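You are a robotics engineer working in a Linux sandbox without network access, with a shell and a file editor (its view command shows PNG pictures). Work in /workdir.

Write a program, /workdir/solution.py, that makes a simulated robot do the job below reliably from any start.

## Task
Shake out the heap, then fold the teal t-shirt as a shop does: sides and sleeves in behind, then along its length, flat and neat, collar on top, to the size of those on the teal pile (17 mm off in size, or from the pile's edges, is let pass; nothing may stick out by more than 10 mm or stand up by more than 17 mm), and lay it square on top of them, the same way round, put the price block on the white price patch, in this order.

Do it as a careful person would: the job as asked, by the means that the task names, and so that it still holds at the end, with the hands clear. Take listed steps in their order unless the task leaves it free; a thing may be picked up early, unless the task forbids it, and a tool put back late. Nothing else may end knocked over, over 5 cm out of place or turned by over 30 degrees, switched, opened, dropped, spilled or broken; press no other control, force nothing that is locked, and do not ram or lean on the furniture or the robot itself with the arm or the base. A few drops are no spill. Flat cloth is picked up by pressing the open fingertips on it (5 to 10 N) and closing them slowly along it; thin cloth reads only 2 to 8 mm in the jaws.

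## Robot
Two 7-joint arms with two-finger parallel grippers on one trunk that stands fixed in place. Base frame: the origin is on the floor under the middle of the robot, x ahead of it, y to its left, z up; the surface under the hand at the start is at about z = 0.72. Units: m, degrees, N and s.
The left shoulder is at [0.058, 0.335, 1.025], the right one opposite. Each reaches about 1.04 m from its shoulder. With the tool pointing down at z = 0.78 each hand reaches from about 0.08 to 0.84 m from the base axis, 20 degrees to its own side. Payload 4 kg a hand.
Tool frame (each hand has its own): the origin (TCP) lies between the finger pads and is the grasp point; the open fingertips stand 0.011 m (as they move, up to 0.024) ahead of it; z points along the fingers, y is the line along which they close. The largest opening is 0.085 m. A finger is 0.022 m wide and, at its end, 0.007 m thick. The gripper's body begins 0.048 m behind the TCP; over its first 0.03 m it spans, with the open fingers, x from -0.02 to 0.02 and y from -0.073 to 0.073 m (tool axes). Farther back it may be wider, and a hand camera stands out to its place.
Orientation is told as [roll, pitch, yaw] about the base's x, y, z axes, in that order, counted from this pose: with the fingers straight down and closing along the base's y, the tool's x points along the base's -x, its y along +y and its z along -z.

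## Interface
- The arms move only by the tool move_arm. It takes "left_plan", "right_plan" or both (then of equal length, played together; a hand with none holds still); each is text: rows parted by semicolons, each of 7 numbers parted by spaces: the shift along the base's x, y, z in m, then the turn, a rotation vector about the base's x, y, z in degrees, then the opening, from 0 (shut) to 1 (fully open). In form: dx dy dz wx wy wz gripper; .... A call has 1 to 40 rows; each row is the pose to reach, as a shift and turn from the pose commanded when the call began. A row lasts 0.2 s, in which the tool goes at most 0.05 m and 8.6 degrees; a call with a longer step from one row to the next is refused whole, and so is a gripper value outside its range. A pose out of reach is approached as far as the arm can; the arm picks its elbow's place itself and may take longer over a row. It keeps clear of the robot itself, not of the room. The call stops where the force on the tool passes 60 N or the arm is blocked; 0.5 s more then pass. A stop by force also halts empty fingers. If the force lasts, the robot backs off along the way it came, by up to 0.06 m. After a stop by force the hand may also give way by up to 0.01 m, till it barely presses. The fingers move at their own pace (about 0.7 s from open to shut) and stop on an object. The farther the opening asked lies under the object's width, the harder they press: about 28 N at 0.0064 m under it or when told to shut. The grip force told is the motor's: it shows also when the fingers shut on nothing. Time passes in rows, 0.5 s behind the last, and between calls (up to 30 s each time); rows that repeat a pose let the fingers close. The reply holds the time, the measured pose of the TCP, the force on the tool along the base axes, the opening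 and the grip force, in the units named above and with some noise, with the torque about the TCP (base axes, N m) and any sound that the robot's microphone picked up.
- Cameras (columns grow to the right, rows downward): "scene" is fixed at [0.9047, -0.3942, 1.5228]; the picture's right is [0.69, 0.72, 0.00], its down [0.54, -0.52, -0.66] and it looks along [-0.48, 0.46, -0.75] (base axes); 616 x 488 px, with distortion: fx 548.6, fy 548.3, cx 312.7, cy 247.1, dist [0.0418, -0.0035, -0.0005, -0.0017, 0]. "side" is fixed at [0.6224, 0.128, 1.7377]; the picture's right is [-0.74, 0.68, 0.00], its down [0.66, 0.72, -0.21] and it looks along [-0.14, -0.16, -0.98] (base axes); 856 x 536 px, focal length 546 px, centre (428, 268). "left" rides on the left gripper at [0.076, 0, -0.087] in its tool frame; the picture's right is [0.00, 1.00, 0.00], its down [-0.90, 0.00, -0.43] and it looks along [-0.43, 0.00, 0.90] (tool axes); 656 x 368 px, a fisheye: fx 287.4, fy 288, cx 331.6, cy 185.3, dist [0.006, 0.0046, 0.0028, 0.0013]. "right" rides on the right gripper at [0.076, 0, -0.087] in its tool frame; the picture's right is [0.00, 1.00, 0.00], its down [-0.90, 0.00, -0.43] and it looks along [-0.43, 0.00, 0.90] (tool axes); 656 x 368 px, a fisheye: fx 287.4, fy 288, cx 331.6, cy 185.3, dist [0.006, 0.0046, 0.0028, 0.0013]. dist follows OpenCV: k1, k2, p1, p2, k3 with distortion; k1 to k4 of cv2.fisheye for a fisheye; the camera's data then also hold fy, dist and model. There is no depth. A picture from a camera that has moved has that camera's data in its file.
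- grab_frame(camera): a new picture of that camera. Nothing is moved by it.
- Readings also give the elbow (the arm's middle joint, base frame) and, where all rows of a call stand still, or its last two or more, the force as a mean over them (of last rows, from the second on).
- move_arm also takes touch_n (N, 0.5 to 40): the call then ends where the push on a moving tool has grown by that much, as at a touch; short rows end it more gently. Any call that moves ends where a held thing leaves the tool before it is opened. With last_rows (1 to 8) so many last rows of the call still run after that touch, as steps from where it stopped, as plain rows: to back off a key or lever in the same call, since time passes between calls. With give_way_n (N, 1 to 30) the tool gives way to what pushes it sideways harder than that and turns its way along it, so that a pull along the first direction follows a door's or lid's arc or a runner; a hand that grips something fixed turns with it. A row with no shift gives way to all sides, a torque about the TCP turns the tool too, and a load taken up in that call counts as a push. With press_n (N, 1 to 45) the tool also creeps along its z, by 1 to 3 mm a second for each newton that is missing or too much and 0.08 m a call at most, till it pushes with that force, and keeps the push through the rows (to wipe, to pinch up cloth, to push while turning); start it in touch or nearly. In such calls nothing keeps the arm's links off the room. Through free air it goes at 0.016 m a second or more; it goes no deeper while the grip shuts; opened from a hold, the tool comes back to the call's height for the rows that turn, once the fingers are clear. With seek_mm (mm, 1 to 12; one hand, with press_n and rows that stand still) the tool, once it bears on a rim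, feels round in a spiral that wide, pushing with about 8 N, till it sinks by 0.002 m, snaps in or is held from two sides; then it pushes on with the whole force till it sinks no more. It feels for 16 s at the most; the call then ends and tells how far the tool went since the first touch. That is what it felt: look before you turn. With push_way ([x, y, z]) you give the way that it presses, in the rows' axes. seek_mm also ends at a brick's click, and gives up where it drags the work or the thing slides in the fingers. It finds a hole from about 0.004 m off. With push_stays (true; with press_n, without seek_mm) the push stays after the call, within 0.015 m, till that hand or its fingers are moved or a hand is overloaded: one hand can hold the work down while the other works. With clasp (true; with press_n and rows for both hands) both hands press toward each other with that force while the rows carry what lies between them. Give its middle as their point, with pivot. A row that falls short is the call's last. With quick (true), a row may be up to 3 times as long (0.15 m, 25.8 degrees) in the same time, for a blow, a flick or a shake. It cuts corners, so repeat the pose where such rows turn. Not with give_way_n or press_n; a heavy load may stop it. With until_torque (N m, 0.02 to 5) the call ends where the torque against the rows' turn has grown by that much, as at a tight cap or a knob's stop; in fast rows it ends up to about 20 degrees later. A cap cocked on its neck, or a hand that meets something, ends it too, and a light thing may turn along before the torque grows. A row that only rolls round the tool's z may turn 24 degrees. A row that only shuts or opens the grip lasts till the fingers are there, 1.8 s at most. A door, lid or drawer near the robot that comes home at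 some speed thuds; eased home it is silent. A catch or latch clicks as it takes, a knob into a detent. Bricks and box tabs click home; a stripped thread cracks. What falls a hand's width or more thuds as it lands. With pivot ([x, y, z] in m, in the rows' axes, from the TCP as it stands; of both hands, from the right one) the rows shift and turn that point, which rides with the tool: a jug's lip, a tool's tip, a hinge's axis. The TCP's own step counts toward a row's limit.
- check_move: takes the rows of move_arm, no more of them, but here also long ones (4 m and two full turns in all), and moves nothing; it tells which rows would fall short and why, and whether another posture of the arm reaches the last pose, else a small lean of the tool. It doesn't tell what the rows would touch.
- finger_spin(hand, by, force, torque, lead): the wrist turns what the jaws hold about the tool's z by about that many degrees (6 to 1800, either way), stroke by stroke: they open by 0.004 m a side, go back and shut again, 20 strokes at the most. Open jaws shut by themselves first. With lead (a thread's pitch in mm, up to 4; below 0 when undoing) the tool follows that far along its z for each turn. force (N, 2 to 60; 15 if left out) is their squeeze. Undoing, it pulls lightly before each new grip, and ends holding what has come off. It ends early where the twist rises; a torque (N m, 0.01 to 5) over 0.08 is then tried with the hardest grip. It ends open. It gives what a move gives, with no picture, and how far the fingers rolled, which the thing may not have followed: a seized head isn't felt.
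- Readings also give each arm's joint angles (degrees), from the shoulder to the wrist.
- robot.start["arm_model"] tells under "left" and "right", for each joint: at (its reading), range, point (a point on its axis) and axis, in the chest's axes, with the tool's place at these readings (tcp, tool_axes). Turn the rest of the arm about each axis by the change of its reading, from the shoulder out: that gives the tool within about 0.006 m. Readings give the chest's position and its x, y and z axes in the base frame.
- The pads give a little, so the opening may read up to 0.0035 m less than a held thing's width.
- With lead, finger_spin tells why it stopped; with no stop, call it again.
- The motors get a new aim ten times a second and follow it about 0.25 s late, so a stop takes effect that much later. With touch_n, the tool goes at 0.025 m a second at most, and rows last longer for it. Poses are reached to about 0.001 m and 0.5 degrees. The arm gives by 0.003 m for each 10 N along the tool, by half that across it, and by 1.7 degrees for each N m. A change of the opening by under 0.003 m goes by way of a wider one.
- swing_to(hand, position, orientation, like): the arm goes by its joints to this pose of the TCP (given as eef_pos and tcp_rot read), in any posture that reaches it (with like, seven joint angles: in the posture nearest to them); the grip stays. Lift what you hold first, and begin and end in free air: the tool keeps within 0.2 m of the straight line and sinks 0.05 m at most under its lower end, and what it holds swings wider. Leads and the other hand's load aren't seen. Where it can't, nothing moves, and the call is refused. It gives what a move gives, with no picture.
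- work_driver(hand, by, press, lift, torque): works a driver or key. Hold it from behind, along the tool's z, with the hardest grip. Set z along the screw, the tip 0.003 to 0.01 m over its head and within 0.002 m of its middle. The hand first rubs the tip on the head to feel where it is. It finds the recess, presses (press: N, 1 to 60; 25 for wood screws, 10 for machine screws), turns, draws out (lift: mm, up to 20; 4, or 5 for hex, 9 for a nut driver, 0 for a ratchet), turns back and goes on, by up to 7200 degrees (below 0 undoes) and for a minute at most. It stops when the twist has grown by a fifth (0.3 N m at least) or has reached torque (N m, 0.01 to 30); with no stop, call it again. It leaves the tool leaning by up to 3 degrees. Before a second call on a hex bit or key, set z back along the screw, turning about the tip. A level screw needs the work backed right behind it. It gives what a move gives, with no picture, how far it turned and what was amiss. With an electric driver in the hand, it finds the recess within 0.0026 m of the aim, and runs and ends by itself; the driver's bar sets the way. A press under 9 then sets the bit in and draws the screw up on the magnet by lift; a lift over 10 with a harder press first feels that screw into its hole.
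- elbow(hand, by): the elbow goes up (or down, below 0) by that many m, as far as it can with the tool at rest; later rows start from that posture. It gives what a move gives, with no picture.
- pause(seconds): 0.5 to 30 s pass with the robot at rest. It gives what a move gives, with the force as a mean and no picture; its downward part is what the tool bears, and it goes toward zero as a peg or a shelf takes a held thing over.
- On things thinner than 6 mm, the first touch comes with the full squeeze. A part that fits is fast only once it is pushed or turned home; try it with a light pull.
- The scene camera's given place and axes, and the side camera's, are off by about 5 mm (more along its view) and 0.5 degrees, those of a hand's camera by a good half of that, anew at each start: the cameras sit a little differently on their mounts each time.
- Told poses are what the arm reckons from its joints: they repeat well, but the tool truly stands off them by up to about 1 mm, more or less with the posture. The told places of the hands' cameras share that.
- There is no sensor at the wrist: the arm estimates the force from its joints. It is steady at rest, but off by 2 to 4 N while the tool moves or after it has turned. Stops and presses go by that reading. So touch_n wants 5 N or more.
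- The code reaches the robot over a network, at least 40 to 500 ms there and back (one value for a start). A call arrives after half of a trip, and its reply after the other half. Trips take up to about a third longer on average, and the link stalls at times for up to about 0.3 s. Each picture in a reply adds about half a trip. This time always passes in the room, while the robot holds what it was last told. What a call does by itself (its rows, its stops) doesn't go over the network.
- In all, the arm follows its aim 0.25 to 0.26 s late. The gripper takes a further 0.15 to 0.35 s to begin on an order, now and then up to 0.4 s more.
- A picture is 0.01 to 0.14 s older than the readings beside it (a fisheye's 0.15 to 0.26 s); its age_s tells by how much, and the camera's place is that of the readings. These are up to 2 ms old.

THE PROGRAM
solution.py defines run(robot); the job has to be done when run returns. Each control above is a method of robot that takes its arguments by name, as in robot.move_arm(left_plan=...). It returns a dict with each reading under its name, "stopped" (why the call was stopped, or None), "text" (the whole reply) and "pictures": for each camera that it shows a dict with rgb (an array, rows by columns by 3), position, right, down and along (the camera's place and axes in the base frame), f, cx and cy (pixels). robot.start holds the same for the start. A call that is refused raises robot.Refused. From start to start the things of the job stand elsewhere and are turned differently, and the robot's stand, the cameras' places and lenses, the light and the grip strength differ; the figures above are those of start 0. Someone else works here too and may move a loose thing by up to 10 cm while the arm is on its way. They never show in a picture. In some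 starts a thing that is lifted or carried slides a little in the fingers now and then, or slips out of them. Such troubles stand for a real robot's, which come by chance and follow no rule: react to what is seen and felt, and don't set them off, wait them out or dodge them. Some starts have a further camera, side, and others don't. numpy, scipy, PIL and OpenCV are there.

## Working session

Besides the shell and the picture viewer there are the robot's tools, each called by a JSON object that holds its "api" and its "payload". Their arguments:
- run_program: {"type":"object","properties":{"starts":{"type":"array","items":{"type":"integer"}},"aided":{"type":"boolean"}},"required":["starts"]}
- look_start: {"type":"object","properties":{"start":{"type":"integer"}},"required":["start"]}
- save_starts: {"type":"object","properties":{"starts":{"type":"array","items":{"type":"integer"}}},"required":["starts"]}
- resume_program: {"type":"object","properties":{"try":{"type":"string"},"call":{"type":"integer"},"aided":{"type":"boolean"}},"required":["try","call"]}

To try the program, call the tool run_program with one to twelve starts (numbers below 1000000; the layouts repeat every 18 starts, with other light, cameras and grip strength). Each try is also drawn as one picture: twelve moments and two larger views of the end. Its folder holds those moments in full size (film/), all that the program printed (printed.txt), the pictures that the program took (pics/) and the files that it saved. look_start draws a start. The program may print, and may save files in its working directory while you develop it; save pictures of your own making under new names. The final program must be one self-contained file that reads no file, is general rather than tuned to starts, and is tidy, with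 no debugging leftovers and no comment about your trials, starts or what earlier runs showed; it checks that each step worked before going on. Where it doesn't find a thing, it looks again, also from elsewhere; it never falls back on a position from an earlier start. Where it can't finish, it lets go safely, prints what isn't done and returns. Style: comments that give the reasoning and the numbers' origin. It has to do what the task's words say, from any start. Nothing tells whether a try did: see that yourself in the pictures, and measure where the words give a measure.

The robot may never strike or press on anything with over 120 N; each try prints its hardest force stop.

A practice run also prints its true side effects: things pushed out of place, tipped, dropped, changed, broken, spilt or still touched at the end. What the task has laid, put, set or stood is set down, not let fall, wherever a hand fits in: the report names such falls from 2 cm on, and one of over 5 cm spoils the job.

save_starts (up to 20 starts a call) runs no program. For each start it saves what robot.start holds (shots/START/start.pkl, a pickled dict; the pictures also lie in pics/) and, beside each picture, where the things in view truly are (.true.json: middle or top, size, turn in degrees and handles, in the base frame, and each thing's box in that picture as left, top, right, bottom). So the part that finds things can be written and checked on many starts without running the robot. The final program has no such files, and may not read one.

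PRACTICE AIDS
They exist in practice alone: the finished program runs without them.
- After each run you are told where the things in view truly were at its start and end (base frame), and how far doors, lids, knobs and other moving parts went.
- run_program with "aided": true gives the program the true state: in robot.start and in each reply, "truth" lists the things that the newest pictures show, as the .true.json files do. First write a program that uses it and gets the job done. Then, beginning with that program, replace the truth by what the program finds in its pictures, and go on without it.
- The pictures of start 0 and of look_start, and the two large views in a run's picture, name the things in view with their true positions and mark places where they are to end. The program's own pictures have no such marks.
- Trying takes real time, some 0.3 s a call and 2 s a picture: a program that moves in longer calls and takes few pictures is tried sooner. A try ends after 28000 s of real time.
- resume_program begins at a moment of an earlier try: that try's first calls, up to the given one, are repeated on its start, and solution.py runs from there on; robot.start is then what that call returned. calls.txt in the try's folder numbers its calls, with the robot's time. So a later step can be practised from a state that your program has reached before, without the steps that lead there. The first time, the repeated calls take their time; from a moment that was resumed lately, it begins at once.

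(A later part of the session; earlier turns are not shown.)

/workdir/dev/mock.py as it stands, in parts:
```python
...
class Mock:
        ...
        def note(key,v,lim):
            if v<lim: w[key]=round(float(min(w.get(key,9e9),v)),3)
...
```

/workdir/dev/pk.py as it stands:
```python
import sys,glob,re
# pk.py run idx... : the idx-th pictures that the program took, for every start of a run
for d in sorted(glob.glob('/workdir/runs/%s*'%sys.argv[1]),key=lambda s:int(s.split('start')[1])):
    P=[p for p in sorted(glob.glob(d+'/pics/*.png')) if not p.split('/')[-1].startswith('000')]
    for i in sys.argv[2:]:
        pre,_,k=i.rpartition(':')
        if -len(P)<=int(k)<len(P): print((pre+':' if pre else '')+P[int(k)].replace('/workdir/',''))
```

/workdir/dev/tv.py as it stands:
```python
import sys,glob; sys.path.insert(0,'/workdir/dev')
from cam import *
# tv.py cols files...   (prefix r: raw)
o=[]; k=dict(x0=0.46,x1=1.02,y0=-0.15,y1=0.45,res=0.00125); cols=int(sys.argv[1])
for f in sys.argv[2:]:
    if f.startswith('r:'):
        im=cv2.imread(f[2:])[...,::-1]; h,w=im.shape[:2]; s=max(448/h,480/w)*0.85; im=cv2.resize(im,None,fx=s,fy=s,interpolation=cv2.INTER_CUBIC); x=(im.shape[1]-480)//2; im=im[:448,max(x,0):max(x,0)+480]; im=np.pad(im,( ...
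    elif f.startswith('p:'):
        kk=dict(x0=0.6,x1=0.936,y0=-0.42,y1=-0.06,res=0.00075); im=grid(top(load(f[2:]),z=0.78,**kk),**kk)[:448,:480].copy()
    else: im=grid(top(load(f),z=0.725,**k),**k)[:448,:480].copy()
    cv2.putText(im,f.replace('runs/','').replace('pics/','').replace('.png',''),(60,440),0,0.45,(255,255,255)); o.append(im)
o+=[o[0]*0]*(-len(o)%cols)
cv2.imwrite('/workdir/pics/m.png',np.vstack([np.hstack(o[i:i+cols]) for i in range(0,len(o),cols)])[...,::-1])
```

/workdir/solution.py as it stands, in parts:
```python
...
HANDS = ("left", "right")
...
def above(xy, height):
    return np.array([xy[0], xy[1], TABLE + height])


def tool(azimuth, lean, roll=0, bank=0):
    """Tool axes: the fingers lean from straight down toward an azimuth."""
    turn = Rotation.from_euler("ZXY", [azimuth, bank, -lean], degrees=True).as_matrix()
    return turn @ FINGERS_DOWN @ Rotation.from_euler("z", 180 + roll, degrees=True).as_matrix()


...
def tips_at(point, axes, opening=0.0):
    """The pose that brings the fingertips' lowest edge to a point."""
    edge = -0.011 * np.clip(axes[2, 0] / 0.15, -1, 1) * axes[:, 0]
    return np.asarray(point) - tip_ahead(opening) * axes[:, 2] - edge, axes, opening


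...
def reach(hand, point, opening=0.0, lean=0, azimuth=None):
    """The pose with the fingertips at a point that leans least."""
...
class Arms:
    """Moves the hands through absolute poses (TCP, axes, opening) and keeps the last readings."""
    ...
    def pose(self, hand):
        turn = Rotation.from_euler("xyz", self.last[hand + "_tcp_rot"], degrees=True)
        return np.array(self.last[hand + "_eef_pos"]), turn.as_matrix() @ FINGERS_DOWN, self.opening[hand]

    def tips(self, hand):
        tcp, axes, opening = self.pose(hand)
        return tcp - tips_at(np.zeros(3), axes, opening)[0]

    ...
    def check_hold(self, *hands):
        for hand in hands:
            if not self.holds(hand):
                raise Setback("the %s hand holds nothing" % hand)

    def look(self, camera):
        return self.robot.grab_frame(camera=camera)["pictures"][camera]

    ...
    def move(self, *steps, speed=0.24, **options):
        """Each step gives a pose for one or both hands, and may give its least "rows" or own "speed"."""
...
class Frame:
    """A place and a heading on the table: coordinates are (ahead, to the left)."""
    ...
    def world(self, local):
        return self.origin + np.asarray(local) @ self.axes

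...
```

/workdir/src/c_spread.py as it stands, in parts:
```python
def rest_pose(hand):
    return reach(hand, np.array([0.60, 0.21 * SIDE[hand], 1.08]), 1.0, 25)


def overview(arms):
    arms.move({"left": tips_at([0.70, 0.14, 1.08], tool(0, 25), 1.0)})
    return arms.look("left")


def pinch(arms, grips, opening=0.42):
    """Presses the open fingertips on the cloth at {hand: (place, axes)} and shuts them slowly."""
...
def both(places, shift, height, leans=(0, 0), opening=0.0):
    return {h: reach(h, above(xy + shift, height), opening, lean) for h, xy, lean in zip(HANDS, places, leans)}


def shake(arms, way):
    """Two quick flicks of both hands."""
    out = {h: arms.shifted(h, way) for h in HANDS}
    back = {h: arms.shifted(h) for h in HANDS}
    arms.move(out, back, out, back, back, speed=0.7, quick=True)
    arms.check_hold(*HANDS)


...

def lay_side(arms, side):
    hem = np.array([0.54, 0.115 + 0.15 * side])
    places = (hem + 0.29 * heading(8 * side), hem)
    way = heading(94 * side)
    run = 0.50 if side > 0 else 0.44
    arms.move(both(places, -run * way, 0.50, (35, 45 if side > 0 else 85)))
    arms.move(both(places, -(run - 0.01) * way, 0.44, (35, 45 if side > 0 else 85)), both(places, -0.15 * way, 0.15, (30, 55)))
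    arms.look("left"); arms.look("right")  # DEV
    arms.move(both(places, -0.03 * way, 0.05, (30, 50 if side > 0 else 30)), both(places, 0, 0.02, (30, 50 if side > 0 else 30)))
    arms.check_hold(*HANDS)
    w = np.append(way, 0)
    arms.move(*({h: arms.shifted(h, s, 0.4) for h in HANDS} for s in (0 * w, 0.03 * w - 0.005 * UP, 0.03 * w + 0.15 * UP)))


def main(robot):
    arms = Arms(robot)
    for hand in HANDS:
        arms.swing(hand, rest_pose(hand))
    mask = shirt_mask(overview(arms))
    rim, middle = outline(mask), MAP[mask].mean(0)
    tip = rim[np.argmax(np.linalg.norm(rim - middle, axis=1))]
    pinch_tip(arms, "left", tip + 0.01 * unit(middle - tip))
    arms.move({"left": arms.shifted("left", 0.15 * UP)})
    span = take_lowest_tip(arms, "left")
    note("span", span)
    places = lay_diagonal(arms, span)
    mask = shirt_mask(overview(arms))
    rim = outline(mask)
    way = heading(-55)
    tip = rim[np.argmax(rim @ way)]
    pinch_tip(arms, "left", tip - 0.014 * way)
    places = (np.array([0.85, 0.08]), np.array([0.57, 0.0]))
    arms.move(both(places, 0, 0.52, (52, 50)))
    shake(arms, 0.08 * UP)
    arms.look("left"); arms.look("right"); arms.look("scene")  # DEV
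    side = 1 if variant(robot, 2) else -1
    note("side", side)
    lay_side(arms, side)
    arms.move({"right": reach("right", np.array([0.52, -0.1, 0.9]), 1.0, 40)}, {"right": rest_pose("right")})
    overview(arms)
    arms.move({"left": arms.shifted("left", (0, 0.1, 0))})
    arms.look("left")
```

View /workdir/pics/m.png

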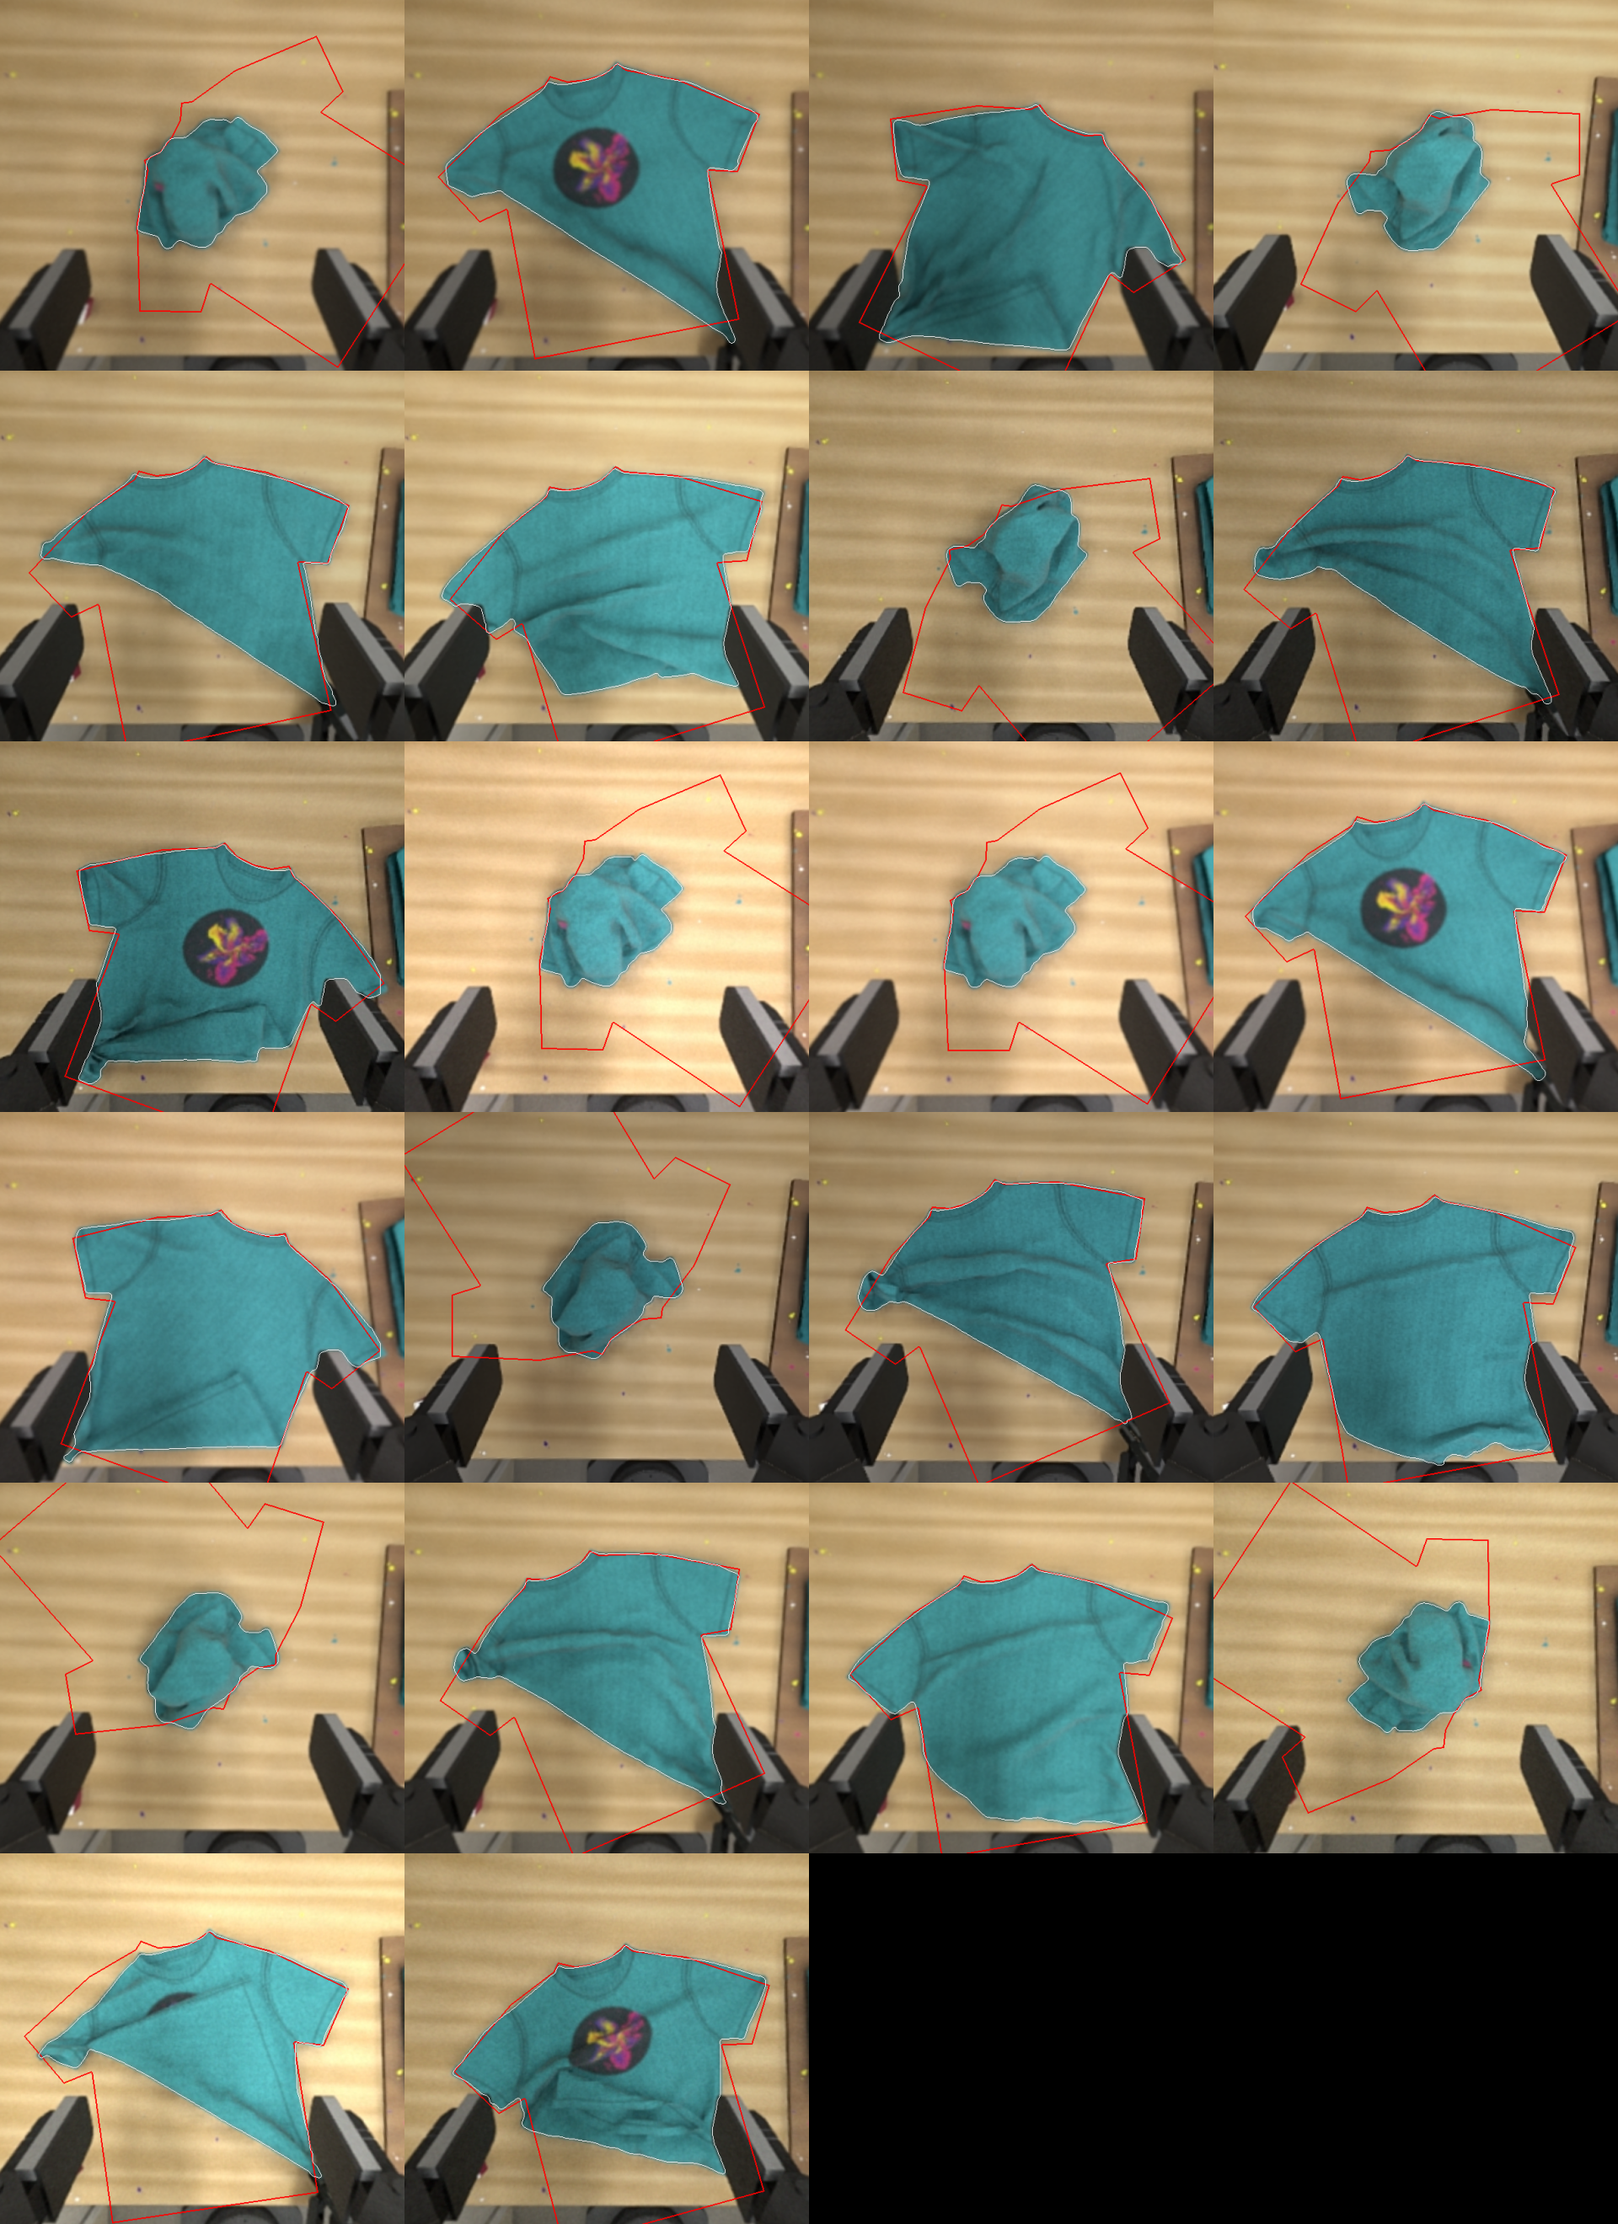

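View /workdir/start0/pics/000_side.png

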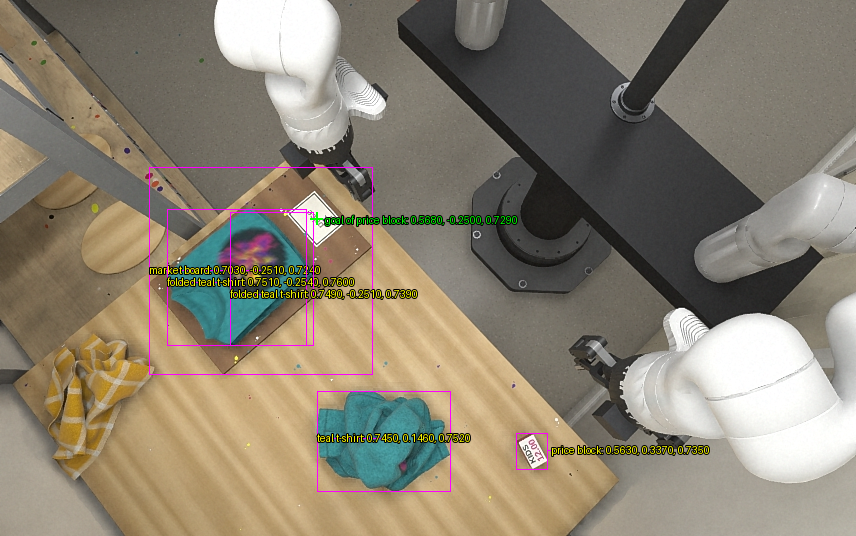

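```bash
cd /workdir; cut -c1-260 runs/015_start0/log.txt; cat runs/015_start0/calls.txt | head -40; cat shots/0/pics/000_side.true.json
```

```text
#1 swing  real 11 t 8.9  | l [0.605, 0.209, 1.095] w85.3 g0 F[-2, 4, -4] | r [0.513, -0.178, 1.014] w85.3 g0 F[-1, 0, 1] @ ([0.1771, 0.312, 1.429], [11.1, 16.3, -1.7, 83.5, 0.6, 55.2, 0.2]) ([0.272, -0.369, 1.386], [-8.5, 31.4, -45.4, 79.8, 22.3, 78.0, 142.7])
#2 swing  real 21 t 16.9  | l [0.605, 0.209, 1.095] w85.3 g0 F[-1, 3, -4] | r [0.605, -0.209, 1.094] w85.3 g0 F[-2, -1, -1] @ ([0.177, 0.313, 1.4289], [11.1, 16.3, -1.7, 83.5, 0.6, 55.2, 0.2]) ([0.1769, -0.3128, 1.429], [10.9, 16.3, -1.7, 83.7, 0.4, 54.9, 0.3]
#3 move_ overview real 24 t 18.1  | l [0.706, 0.14, 1.094] w85.3 g0 F[-2, 2, -5] | r [0.605, -0.208, 1.094] w85.3 g0 F[-2, 1, -1] @ ([0.281, 0.2479, 1.3728], [21.7, 34.0, 3.6, 55.7, 6.3, 67.0, -20.2]) ([0.1759, -0.3129, 1.4289], [11.0, 16.3, -1.8, 83.7, 0.4, 5
#4 look left overview ([[0.666, 0.141, 0.721], [0.738, 0.151, 0.721], [0.794, 0.048, 0.721], [0.69, 0.223, 0.721]], 'neck', [0.829, 0.124, 0.725], 'top', 0.831, 'open', 0.2)
#5 move_ pinch_tip/pinch real 71 t 22.7  | l [0.685, 0.233, 0.757] w2.7 g28 F[-1, 2, -6] | r [0.605, -0.209, 1.094] w85.3 g0 F[-2, -1, 0] @ ([0.3999, 0.2919, 1.27], [7.3, 54.5, -2.2, 77.1, 2.3, 38.3, -1.2]) ([0.177, -0.313, 1.429], [10.9, 16.3, -1.8, 83.7, 0.4
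#6 move_  real 100 t 24.4  | l [0.685, 0.233, 0.908] w2.7 g28 F[-1, 3, -5] | r [0.605, -0.209, 1.094] w85.3 g0 F[-2, -1, 0] @ ([0.346, 0.3, 1.332], [7.1, 43.1, -2.7, 69.3, 1.8, 57.4, -0.9]) ([0.177, -0.313, 1.429], [10.9, 16.3, -1.8, 83.7, 0.4, 54.9, 0.3])
#7 move_ take_lowest_tip real 161 t 28.3  | l [0.744, 0.125, 1.429] w2.3 g27 F[-2, 3, -4] | r [0.578, 0.013, 1.01] w60.1 g0 F[0, -3, 0] @ ([0.2181, 0.2971, 1.4128], [13.8, 22.6, -5.5, 38.7, 3.2, 54.8, -0.4]) ([0.353, -0.24, 1.3129], [18.2, 47.1, -19.9, 131.8, 
#8 pause take_lowest_tip real 183 t 30.0  | l [0.744, 0.125, 1.429] w2.3 g28 F[-3, 3, -4] | r [0.578, 0.013, 1.01] w60.1 g0 F[-1, -4, 1] @ ([0.2181, 0.2971, 1.4128], [13.8, 22.6, -5.5, 38.7, 3.2, 54.8, -0.4]) ([0.353, -0.24, 1.3129], [18.1, 47.1, -19.9, 131.8,
#9 look right take_lowest_tip ([[0.745, 0.182, 1.106], [0.787, 0.044, 0.938], [0.783, 0.154, 0.972], [0.772, 0.117, 1.421]], 'neck', [0.844, 0.106, 1.199], 'top', 1.435, 'open', 0.13)
#10 move_ take_lowest_tip real 209 t 32.1  | l [0.744, 0.125, 1.429] w2.3 g28 F[-2, 2, -4] | r [0.677, -0.092, 0.878] w60.1 g0 F[-1, -3, 0] @ ([0.2181, 0.2971, 1.4128], [13.8, 22.6, -5.5, 38.7, 3.2, 54.8, -0.4]) ([0.4431, -0.2571, 1.1839], [11.6, 68.0, -11.7, 
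#11 look right take_lowest_tip ([[0.756, 0.185, 1.106], [0.778, 0.043, 0.939], [0.789, 0.15, 0.972], [0.772, 0.117, 1.421]], 'neck', [0.843, 0.097, 1.199], 'top', 1.435, 'open', 0.13)
#12 move_ take_lowest_tip real 232 t 34.2  | l [0.744, 0.125, 1.429] w2.3 g28 F[-2, 3, -4] | r [0.636, -0.012, 0.879] w60.1 g0 F[-2, -2, 1] @ ([0.2181, 0.2971, 1.4128], [13.8, 22.6, -5.5, 38.7, 3.2, 54.8, -0.4]) ([0.4333, -0.216, 1.1817], [17.8, 68.3, -13.8, 1
#13 look right take_lowest_tip ([[0.765, 0.187, 1.106], [0.766, 0.046, 0.938], [0.793, 0.148, 0.972], [0.772, 0.117, 1.421]], 'neck', [0.841, 0.09, 1.2], 'top', 1.435, 'open', 0.12)
tip [0.796 0.066 0.941]
#14 move_ take_lowest_tip real 303 t 39.8  | l [0.744, 0.125, 1.429] w2.3 g28 F[-1, 3, -3] | r [0.796, 0.067, 0.949] w1.7 g28 F[-1, -3, 0] @ ([0.2181, 0.2971, 1.4128], [13.8, 22.6, -5.5, 38.7, 3.2, 54.8, -0.4]) ([0.4162, -0.2098, 1.2151], [19.5, 63.3, -14.6, 8
span 0.4644885669893237
#15 move_ lay_diagonal real 356 t 43.6  | l [0.867, 0.299, 1.124] w2.3 g28 F[-2, 1, -4] | r [0.671, -0.099, 1.125] w1.7 g28 F[-3, -1, 0] @ ([0.3349, 0.3278, 1.344], [1.5, 40.7, -1.3, 49.5, 1.1, 44.8, -0.4]) ([0.227, -0.254, 1.403], [26.3, 25.7, 10.4, 66.6, -7.
#16 move_ lay_diagonal/shake real 389 t 46.1  | l [0.867, 0.3, 1.124] w2.3 g27 F[-1, 3, -3] | r [0.672, -0.1, 1.126] w1.7 g27 F[-1, -1, -1] @ ([0.3338, 0.328, 1.344], [1.5, 40.7, -1.2, 49.6, 1.0, 44.7, -0.3]) ([0.229, -0.2561, 1.4029], [25.5, 25.9, 9.2, 66.0, 
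#17 move_ lay_diagonal real 458 t 50.7  | l [0.741, 0.367, 0.767] w2.3 g28 F[-2, 2, -4] | r [0.542, -0.029, 0.766] w1.7 g28 F[0, -1, 0] @ ([0.392, 0.3592, 1.2822], [-4.1, 52.3, -1.1, 89.5, 0.9, 8.2, 0.3]) ([0.3089, -0.1699, 1.323], [33.8, 44.7, 2.9, 103.4, -9.
#18 move_ lay_diagonal real 487 t 53.2  | l [0.711, 0.367, 0.967] w42.4 g0 F[0, 3, -4] | r [0.542, -0.029, 0.766] w1.7 g28 F[-1, -1, 0] @ ([0.2791, 0.3552, 1.3829], [-5.2, 31.7, -2.4, 86.4, 1.2, 32.0, 0.2]) ([0.31, -0.1711, 1.3229], [33.5, 44.8, 2.5, 103.4, -9
#19 move_ overview real 509 t 55.1  | l [0.705, 0.14, 1.094] w84.8 g0 F[-1, 4, -4] | r [0.542, -0.029, 0.766] w1.7 g28 F[-1, -1, 0] @ ([0.279, 0.25, 1.3749], [21.4, 33.7, 2.5, 56.3, 7.5, 66.5, -21.4]) ([0.31, -0.1709, 1.3239], [33.5, 44.7, 2.6, 103.5, -9.1, 11
#20 look left overview ([[0.766, 0.048, 0.722], [0.526, -0.039, 0.784], [0.854, -0.076, 0.734], [0.764, 0.374, 0.731]], 'neck', [0.905, 0.178, 0.722], 'top', 0.802, 'open', 0.67)
#21 move_ pinch_tip/pinch real 609 t 59.9  | l [0.832, -0.07, 0.757] w2.1 g29 F[-1, 3, -4] | r [0.542, -0.029, 0.766] w1.7 g28 F[-2, -1, 0] @ ([0.428, 0.16, 1.1379], [25.6, 74.5, -5.9, 39.7, 8.7, 30.9, -4.0]) ([0.31, -0.1709, 1.3239], [33.5, 44.7, 2.5, 103.5, 
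#22 move_  real 705 t 63.8  | l [0.837, 0.084, 1.262] w2.1 g28 F[-2, 3, -4] | r [0.56, -0.006, 1.264] w1.7 g28 F[-1, -3, 0] @ ([0.3081, 0.2701, 1.3601], [14.8, 37.3, -6.8, 39.0, 5.5, 47.8, -1.2]) ([0.099, -0.3059, 1.443], [37.9, 6.1, 6.2, 80.2, -2.1, 43.9, 1.8
#23 move_ shake real 766 t 66.5  | l [0.836, 0.084, 1.332] w2.1 g28 F[-3, 2, -4] | r [0.56, -0.006, 1.343] w1.7 g28 F[-2, -1, 0] @ ([0.3639, 0.242, 1.3021], [17.1, 48.8, -5.8, 1.2, 5.0, 73.9, 0.6]) ([0.1131, -0.297, 1.4409], [37.4, 8.4, 6.2, 62.7, -2.4, 59.1, 
#24 look left  ([[0.651, 0.009, 1.116], [0.54, -0.02, 1.351], [0.858, 0.077, 1.308], [0.628, 0.065, 0.894]], 'neck', [0.827, 0.078, 1.054], 'top', 1.375, 'open', 0.16)
#25 look right  ([[0.646, 0.009, 1.114], [0.54, -0.021, 1.351], [0.858, 0.077, 1.308], [0.628, 0.065, 0.894]], 'neck', [0.827, 0.078, 1.054], 'top', 1.375, 'open', 0.16)
#26 look scene  ([[0.649, 0.009, 1.115], [0.54, -0.02, 1.351], [0.858, 0.077, 1.308], [0.628, 0.064, 0.894]], 'neck', [0.826, 0.079, 1.054], 'top', 1.375, 'open', 0.16)
side 1
#27 move_ lay_side real 892 t 69.5  | l [0.845, -0.181, 1.237] w2.1 g28 F[-2, 4, -4] | r [0.566, -0.236, 1.245] w1.7 g28 F[-1, -2, -1] @ ([0.336, 0.166, 1.296], [31.7, 49.9, -4.3, 38.4, 8.6, 14.7, -5.2]) ([0.044, -0.344, 1.4452], [25.5, -3.0, 14.7, 89.7, 0.5, 
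#28 move_ lay_side real 1028 t 73.3  | l [0.835, 0.155, 0.894] w1.7 g28 F[-1, 3, -4] | r [0.542, 0.107, 0.894] w1.7 g28 F[-2, -3, 1] @ ([0.3998, 0.271, 1.2651], [10.8, 55.2, -4.2, 53.9, 4.2, 41.3, -1.6]) ([0.2601, -0.1622, 1.355], [41.3, 38.4, -1.2, 116.0, -1.
#29 look left lay_side ([[0.623, 0.018, 0.73], [0.524, 0.088, 0.9], [0.847, 0.152, 0.863], [0.654, -0.142, 0.73]], 'neck', [0.839, 0.004, 0.722], 'top', 0.923, 'open', 0.54)
#30 look right lay_side ([[0.623, 0.018, 0.73], [0.524, 0.088, 0.899], [0.847, 0.152, 0.863], [0.654, -0.142, 0.73]], 'neck', [0.839, 0.004, 0.722], 'top', 0.923, 'open', 0.54)
#31 move_ lay_side real 1138 t 75.6  | l [0.825, 0.306, 0.766] w1.7 g28 F[-2, 2, -4] | r [0.533, 0.256, 0.764] w1.7 g28 F[-2, -2, -1] @ ([0.427, 0.3303, 1.231], [0.8, 60.7, -1.7, 68.3, 3.2, 21.1, -1.8]) ([0.3019, -0.058, 1.2371], [49.2, 59.8, -2.6, 91.4, -1.7,
#32 move_ lay_side real 1184 t 78.6  | l [0.823, 0.336, 0.916] w33.6 g0 F[-2, 3, -4] | r [0.53, 0.287, 0.913] w34.4 g0 F[-1, -1, 1] @ ([0.3769, 0.354, 1.3008], [-3.3, 49.1, -4.6, 62.8, 2.9, 38.2, 1.6]) ([0.241, -0.0891, 1.3181], [54.2, 45.8, 1.9, 85.4, -6.0, -
#33 move_  real 1190 t 82.4  | l [0.823, 0.336, 0.916] w33.6 g0 F[0, 3, -4] | r [0.605, -0.21, 1.094] w84.8 g0 F[-1, -1, 0] @ ([0.3769, 0.354, 1.3008], [-3.3, 49.1, -4.6, 62.8, 2.9, 38.2, 1.6]) ([0.1783, -0.3119, 1.428], [11.3, 16.5, -0.9, 83.3, -0.3, 55.5, 1.
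#34 move_ overview real 1194 t 84.6  | l [0.706, 0.139, 1.095] w85.3 g0 F[-1, 3, -4] | r [0.605, -0.209, 1.094] w84.8 g0 F[-1, -1, 0] @ ([0.2799, 0.2509, 1.3749], [21.1, 33.7, 2.1, 56.2, 7.5, 66.5, -21.3]) ([0.1783, -0.3119, 1.428], [11.4, 16.5, -0.9, 83.4, -0
#35 look left overview ([[0.605, 0.105, 0.729], [0.533, 0.344, 0.774], [0.84, 0.305, 0.729], [0.641, -0.105, 0.736]], 'neck', [0.833, 0.055, 0.723], 'top', 0.775, 'open', 0.78)
#36 move_  real 1199 t 86.1  | l [0.705, 0.24, 1.094] w85.3 g0 F[-1, 2, -3] | r [0.605, -0.209, 1.094] w84.8 g0 F[-1, 0, -1] @ ([0.2649, 0.2989, 1.3909], [10.0, 29.5, 0.7, 63.5, 3.9, 62.3, -10.6]) ([0.1783, -0.3119, 1.428], [11.4, 16.4, -0.9, 83.4, -0.3, 55.4,
#37 look left  ([[0.605, 0.105, 0.729], [0.533, 0.344, 0.774], [0.84, 0.305, 0.729], [0.641, -0.105, 0.736]], 'neck', [0.833, 0.055, 0.723], 'top', 0.775, 'open', 0.78)
1 8.9 s swing_to
2 16.9 s swing_to
3 18.1 s move_arm
4 18.3 s grab_frame
5 22.7 s move_arm
6 24.4 s move_arm
7 28.3 s move_arm
8 30.0 s pause
9 30.2 s grab_frame
10 32.1 s move_arm
11 32.3 s grab_frame
12 34.2 s move_arm
13 34.4 s grab_frame
14 39.8 s move_arm
15 43.6 s move_arm
16 46.1 s move_arm
17 50.7 s move_arm
18 53.2 s move_arm
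19 55.1 s move_arm
20 55.2 s grab_frame
21 59.9 s move_arm
22 63.8 s move_arm
23 66.5 s move_arm
24 66.7 s grab_frame
25 66.9 s grab_frame
26 67.2 s grab_frame
27 69.5 s move_arm
28 73.3 s move_arm
29 73.5 s grab_frame
30 73.7 s grab_frame
31 75.6 s move_arm
32 78.6 s move_arm
33 82.4 s move_arm
34 84.6 s move_arm
35 84.8 s grab_frame
36 86.1 s move_arm
37 86.3 s grab_frame
{"time_s": 0.0, "things": [{"name": "teal t-shirt", "centre": [0.745, 0.146, 0.752], "corners": [[0.793, 0.028, 0.728], [0.843, 0.102, 0.722], [0.675, 0.245, 0.724], [0.644, 0.197, 0.723]], "top_z": 0.831, "own_corners": [[0.666, 0.141, 0.721], [0.738, 0.151, 0.721], [0.794, 0.048, 0.721], [0.69, 0.223, 0.721]], "lies_open": 0.2, "neck": [0.829, 0.124, 0.725], "box": [317, 391, 450, 491]}, {"name": "price block", "centre": [0.563, 0.337, 0.735], "size": [0.05, 0.03, 0.03], "yaw": -105.0, "tilt": 0, "foot_top_z": [0.72, 0.75], "box": [516, 433, 547, 469]}, {"name": "white price patch", "top": [0.568, -0.25, 0.729], "size": [0.09, 0.07], "yaw": -90.0}, {"name": "market board", "centre": [0.703, -0.251, 0.724], "size": [0.23, 0.36, 0.009], "yaw": -90.0, "tilt": 0, "foot_top_z": [0.72, 0.729], "box": [149, 167, 372, 374]}, {"name": "folded teal t-shirt", "centre": [0.751, -0.254, 0.76], "size": [0.189, 0.229, 0.021], "yaw": -89.0, "tilt": 0, "foot_top_z": [0.75, 0.771], "box": [167, 209, 306, 345]}, {"name": "folded teal t-shirt", "centre": [0.749, -0.251, 0.739], "size": [0.189, 0.229, 0.021], "yaw": -92.0, "tilt": 0, "foot_top_z": [0.727, 0.751], "box": [230, 212, 313, 345]}]}
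```

```bash
cd /workdir; python3 - <<'E'
s=open('src/c_spread.py').read()
i=s.index('def lay_side')
s=s[:i]
s=s.replace('''    arms.move({"left": tips_at([0.70, 0.14, 1.08], tool(0, 25), 1.0)})
''','''    arms.move({"left": tips_at([0.59, 0.13, 1.14], tool(0, 23), 1.0), "right": rest_pose("right")})
''')
s+='''def unpinch(arms, hands, opening=0.55, height=0.0):
    """Undoes a pinch: the fingertips go down on the cloth and spread it out again."""
    def at(z, gap):
        return {h: tips_at(above(arms.tips(h), z), arms.pose(h)[1], gap) for h in hands}

    arms.move(at(height + 0.004, 0), at(height + 0.002, opening / 2), at(height + 0.002, opening), at(height + 0.003, opening), at(height + 0.1, opening))


def spread_by_shoulders(arms, shirt):
    grips = shirt.world([(0.358, 0.125), (0.358, -0.125)])
    pinch(arms, {h: (xy, reach(h, above(xy, 0), lean=30)[1]) for h, xy in zip(HANDS, grips)}, opening=0.35)
    half = 0.125 - 0.006
    places = np.array([(0, 0.12 + half), (0, 0.12 - half)])
    def at(x, z, lean=30):
        return both(places, np.array([x, 0]), z, (lean, lean))
    arms.move(at(0.80, 0.25), at(0.68, 0.44))
    shake(arms, np.array([-0.08, 0, 0.02]))
    arms.look("scene")  # DEV
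    arms.move(at(0.43, 0.42, 15), at(0.43, 0.24, 15), at(0.55, 0.14, 20), at(0.80, 0.09), at(0.90, 0.08), at(0.89, 0.03), at(0.875, 0.012))
    arms.look("side")  # DEV
    arms.check_hold(*HANDS)
    unpinch(arms, HANDS)


'''
open('src/c_spread.py','w').write(s)
open('src/y_main.py','w').write('''def main(robot):
    arms = Arms(robot)
    arms.opening = {h: 0 for h in HANDS}
    unpinch(arms, HANDS)
    shirt, q = fit_shirt(shirt_mask(overview(arms)))
    note(shirt.origin, shirt.angle, q)
    spread_by_shoulders(arms, shirt)
    overview(arms)
''')
E
cat src/[a-z]_*.py > solution.py
cat > /tmp/patch.py <<'E'
shirt_mask=lambda p:None
fit_shirt=lambda m:(Frame((0.52,0.10),11),1)
E
python3 dev/mock.py 3 /tmp/patch.py
```

```text
mock ok, t 26.4 calls 12 1:0.6/0.6 2:1.0/1.0 4:0.0/0.0 10:0.6/0.6 11:1.0/1.0
```

{"api": "resume_program", "payload": {"try": "runs/015_start0", "call": 21, "aided": true}}

```text
start 0: the program ran to its end; ended at 95 s after 12 calls; force stops 0; side effects: none; picture: runs/017_start0/film.png
truly, at the start (base frame, m): teal t-shirt middle [0.745, 0.146, 0.752], its own corners (two of the hem, then the upper outer ends) [[0.666, 0.141, 0.721], [0.738, 0.151, 0.721], [0.794, 0.048, 0.721], [0.69, 0.223, 0.721]], the middle of its top edge [0.829, 0.124, 0.725], 20% lying open; price block middle [0.563, 0.337, 0.735], turned -105.0 degrees; white price patch top [0.568, -0.25, 0.729], turned -90.0 degrees; market board middle [0.703, -0.251, 0.724], turned -90.0 degrees; folded teal t-shirt middle [0.751, -0.254, 0.76], turned -89.0 degrees; folded teal t-shirt middle [0.749, -0.251, 0.739], turned -92.0 degrees
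truly, at the end (base frame, m): teal t-shirt middle [0.756, 0.135, 0.726], its own corners (two of the hem, then the upper outer ends) [[0.547, 0.279, 0.729], [0.537, -0.016, 0.726], [0.847, -0.054, 0.721], [0.832, 0.247, 0.721]], the middle of its top edge [0.935, 0.13, 0.728], 82% lying open; price block middle [0.563, 0.337, 0.735], turned -105.0 degrees; white price patch top [0.568, -0.25, 0.729], turned -90.0 degrees; folded teal t-shirt middle [0.751, -0.254, 0.76], turned -89.0 degrees; folded teal t-shirt middle [0.749, -0.251, 0.739], turned -92.0 degrees; market board middle [0.703, -0.251, 0.724], turned -90.0 degrees
```

```bash
cd /workdir; cut -d@ -f1 runs/017_start0/log.txt; ls runs/017_start0/pics; python3 dev/tv.py 2 $(python3 dev/pk.py 017 -4 r:-3 -2 -1)
```

```text
#1 move_ unpinch real 55 t 61.9  | l [0.834, -0.07, 0.844] w46.8 g0 F[-1, 4, -4] | r [0.542, -0.029, 0.844] w47.3 g0 F[-2, 0, 0] 
#2 move_ overview real 61 t 64.6  | l [0.596, 0.13, 1.155] w85.3 g0 F[-1, 3, -4] | r [0.605, -0.208, 1.094] w84.8 g0 F[-2, 0, -1] 
#3 look left overview ([[0.765, 0.046, 0.722], [0.507, -0.03, 0.722], [0.856, -0.071, 0.725], [0.769, 0.371, 0.729]], 'neck', [0.904, 0.169, 0.722], 'top', 0.753, 'open', 0.69)
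[0.50429743 0.10003354] 10.690110044840168 1.0
#4 move_ spread_by_shoulders/pinch real 127 t 77.7  | l [0.831, 0.288, 0.757] w3.2 g5 F[-1, 2, -4] | r [0.874, 0.041, 0.758] w2.1 g28 F[-2, -1, 0] 
#5 move_ spread_by_shoulders real 149 t 80.5  | l [0.676, 0.24, 1.186] w3.2 g5 F[-1, 3, -5] | r [0.677, -0.0, 1.186] w2.1 g28 F[-1, 0, 0] 
#6 move_ spread_by_shoulders/shake real 165 t 82.7  | l [0.677, 0.24, 1.186] w3.2 g5 F[-2, 2, -4] | r [0.677, -0.0, 1.186] w2.1 g28 F[-2, 0, -1] 
#7 look scene spread_by_shoulders ([[0.676, 0.276, 0.8], [0.662, -0.004, 0.79], [0.653, -0.03, 1.051], [0.676, 0.296, 1.062]], 'neck', [0.729, 0.123, 1.149], 'top', 1.173, 'open', 0.16)
#8 move_ spread_by_shoulders real 209 t 88.8  | l [0.873, 0.238, 0.76] w3.2 g5 F[-2, 2, -4] | r [0.871, -0.001, 0.758] w2.1 g28 F[-2, 0, 1] 
#9 look side spread_by_shoulders ([[0.547, 0.279, 0.729], [0.537, -0.016, 0.726], [0.846, -0.055, 0.721], [0.834, 0.244, 0.721]], 'neck', [0.926, 0.121, 0.739], 'top', 0.753, 'open', 0.81)
#10 move_ spread_by_shoulders/unpinch real 235 t 91.8  | l [0.874, 0.239, 0.842] w47.3 g0 F[-1, 2, -4] | r [0.872, -0.0, 0.842] w47.7 g0 F[-2, -1, 0] 
#11 move_ overview real 239 t 95.0  | l [0.596, 0.13, 1.154] w85.3 g0 F[-1, 4, -5] | r [0.606, -0.208, 1.094] w85.3 g0 F[-1, -1, 0] 
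#12 look left overview ([[0.547, 0.279, 0.729], [0.537, -0.016, 0.726], [0.847, -0.054, 0.721], [0.832, 0.247, 0.721]], 'neck', [0.935, 0.13, 0.728], 'top', 0.757, 'open', 0.82)
035_left.json
035_left.png
040_scene.json
040_scene.png
043_side.json
043_side.png
047_left.json
047_left.png
```

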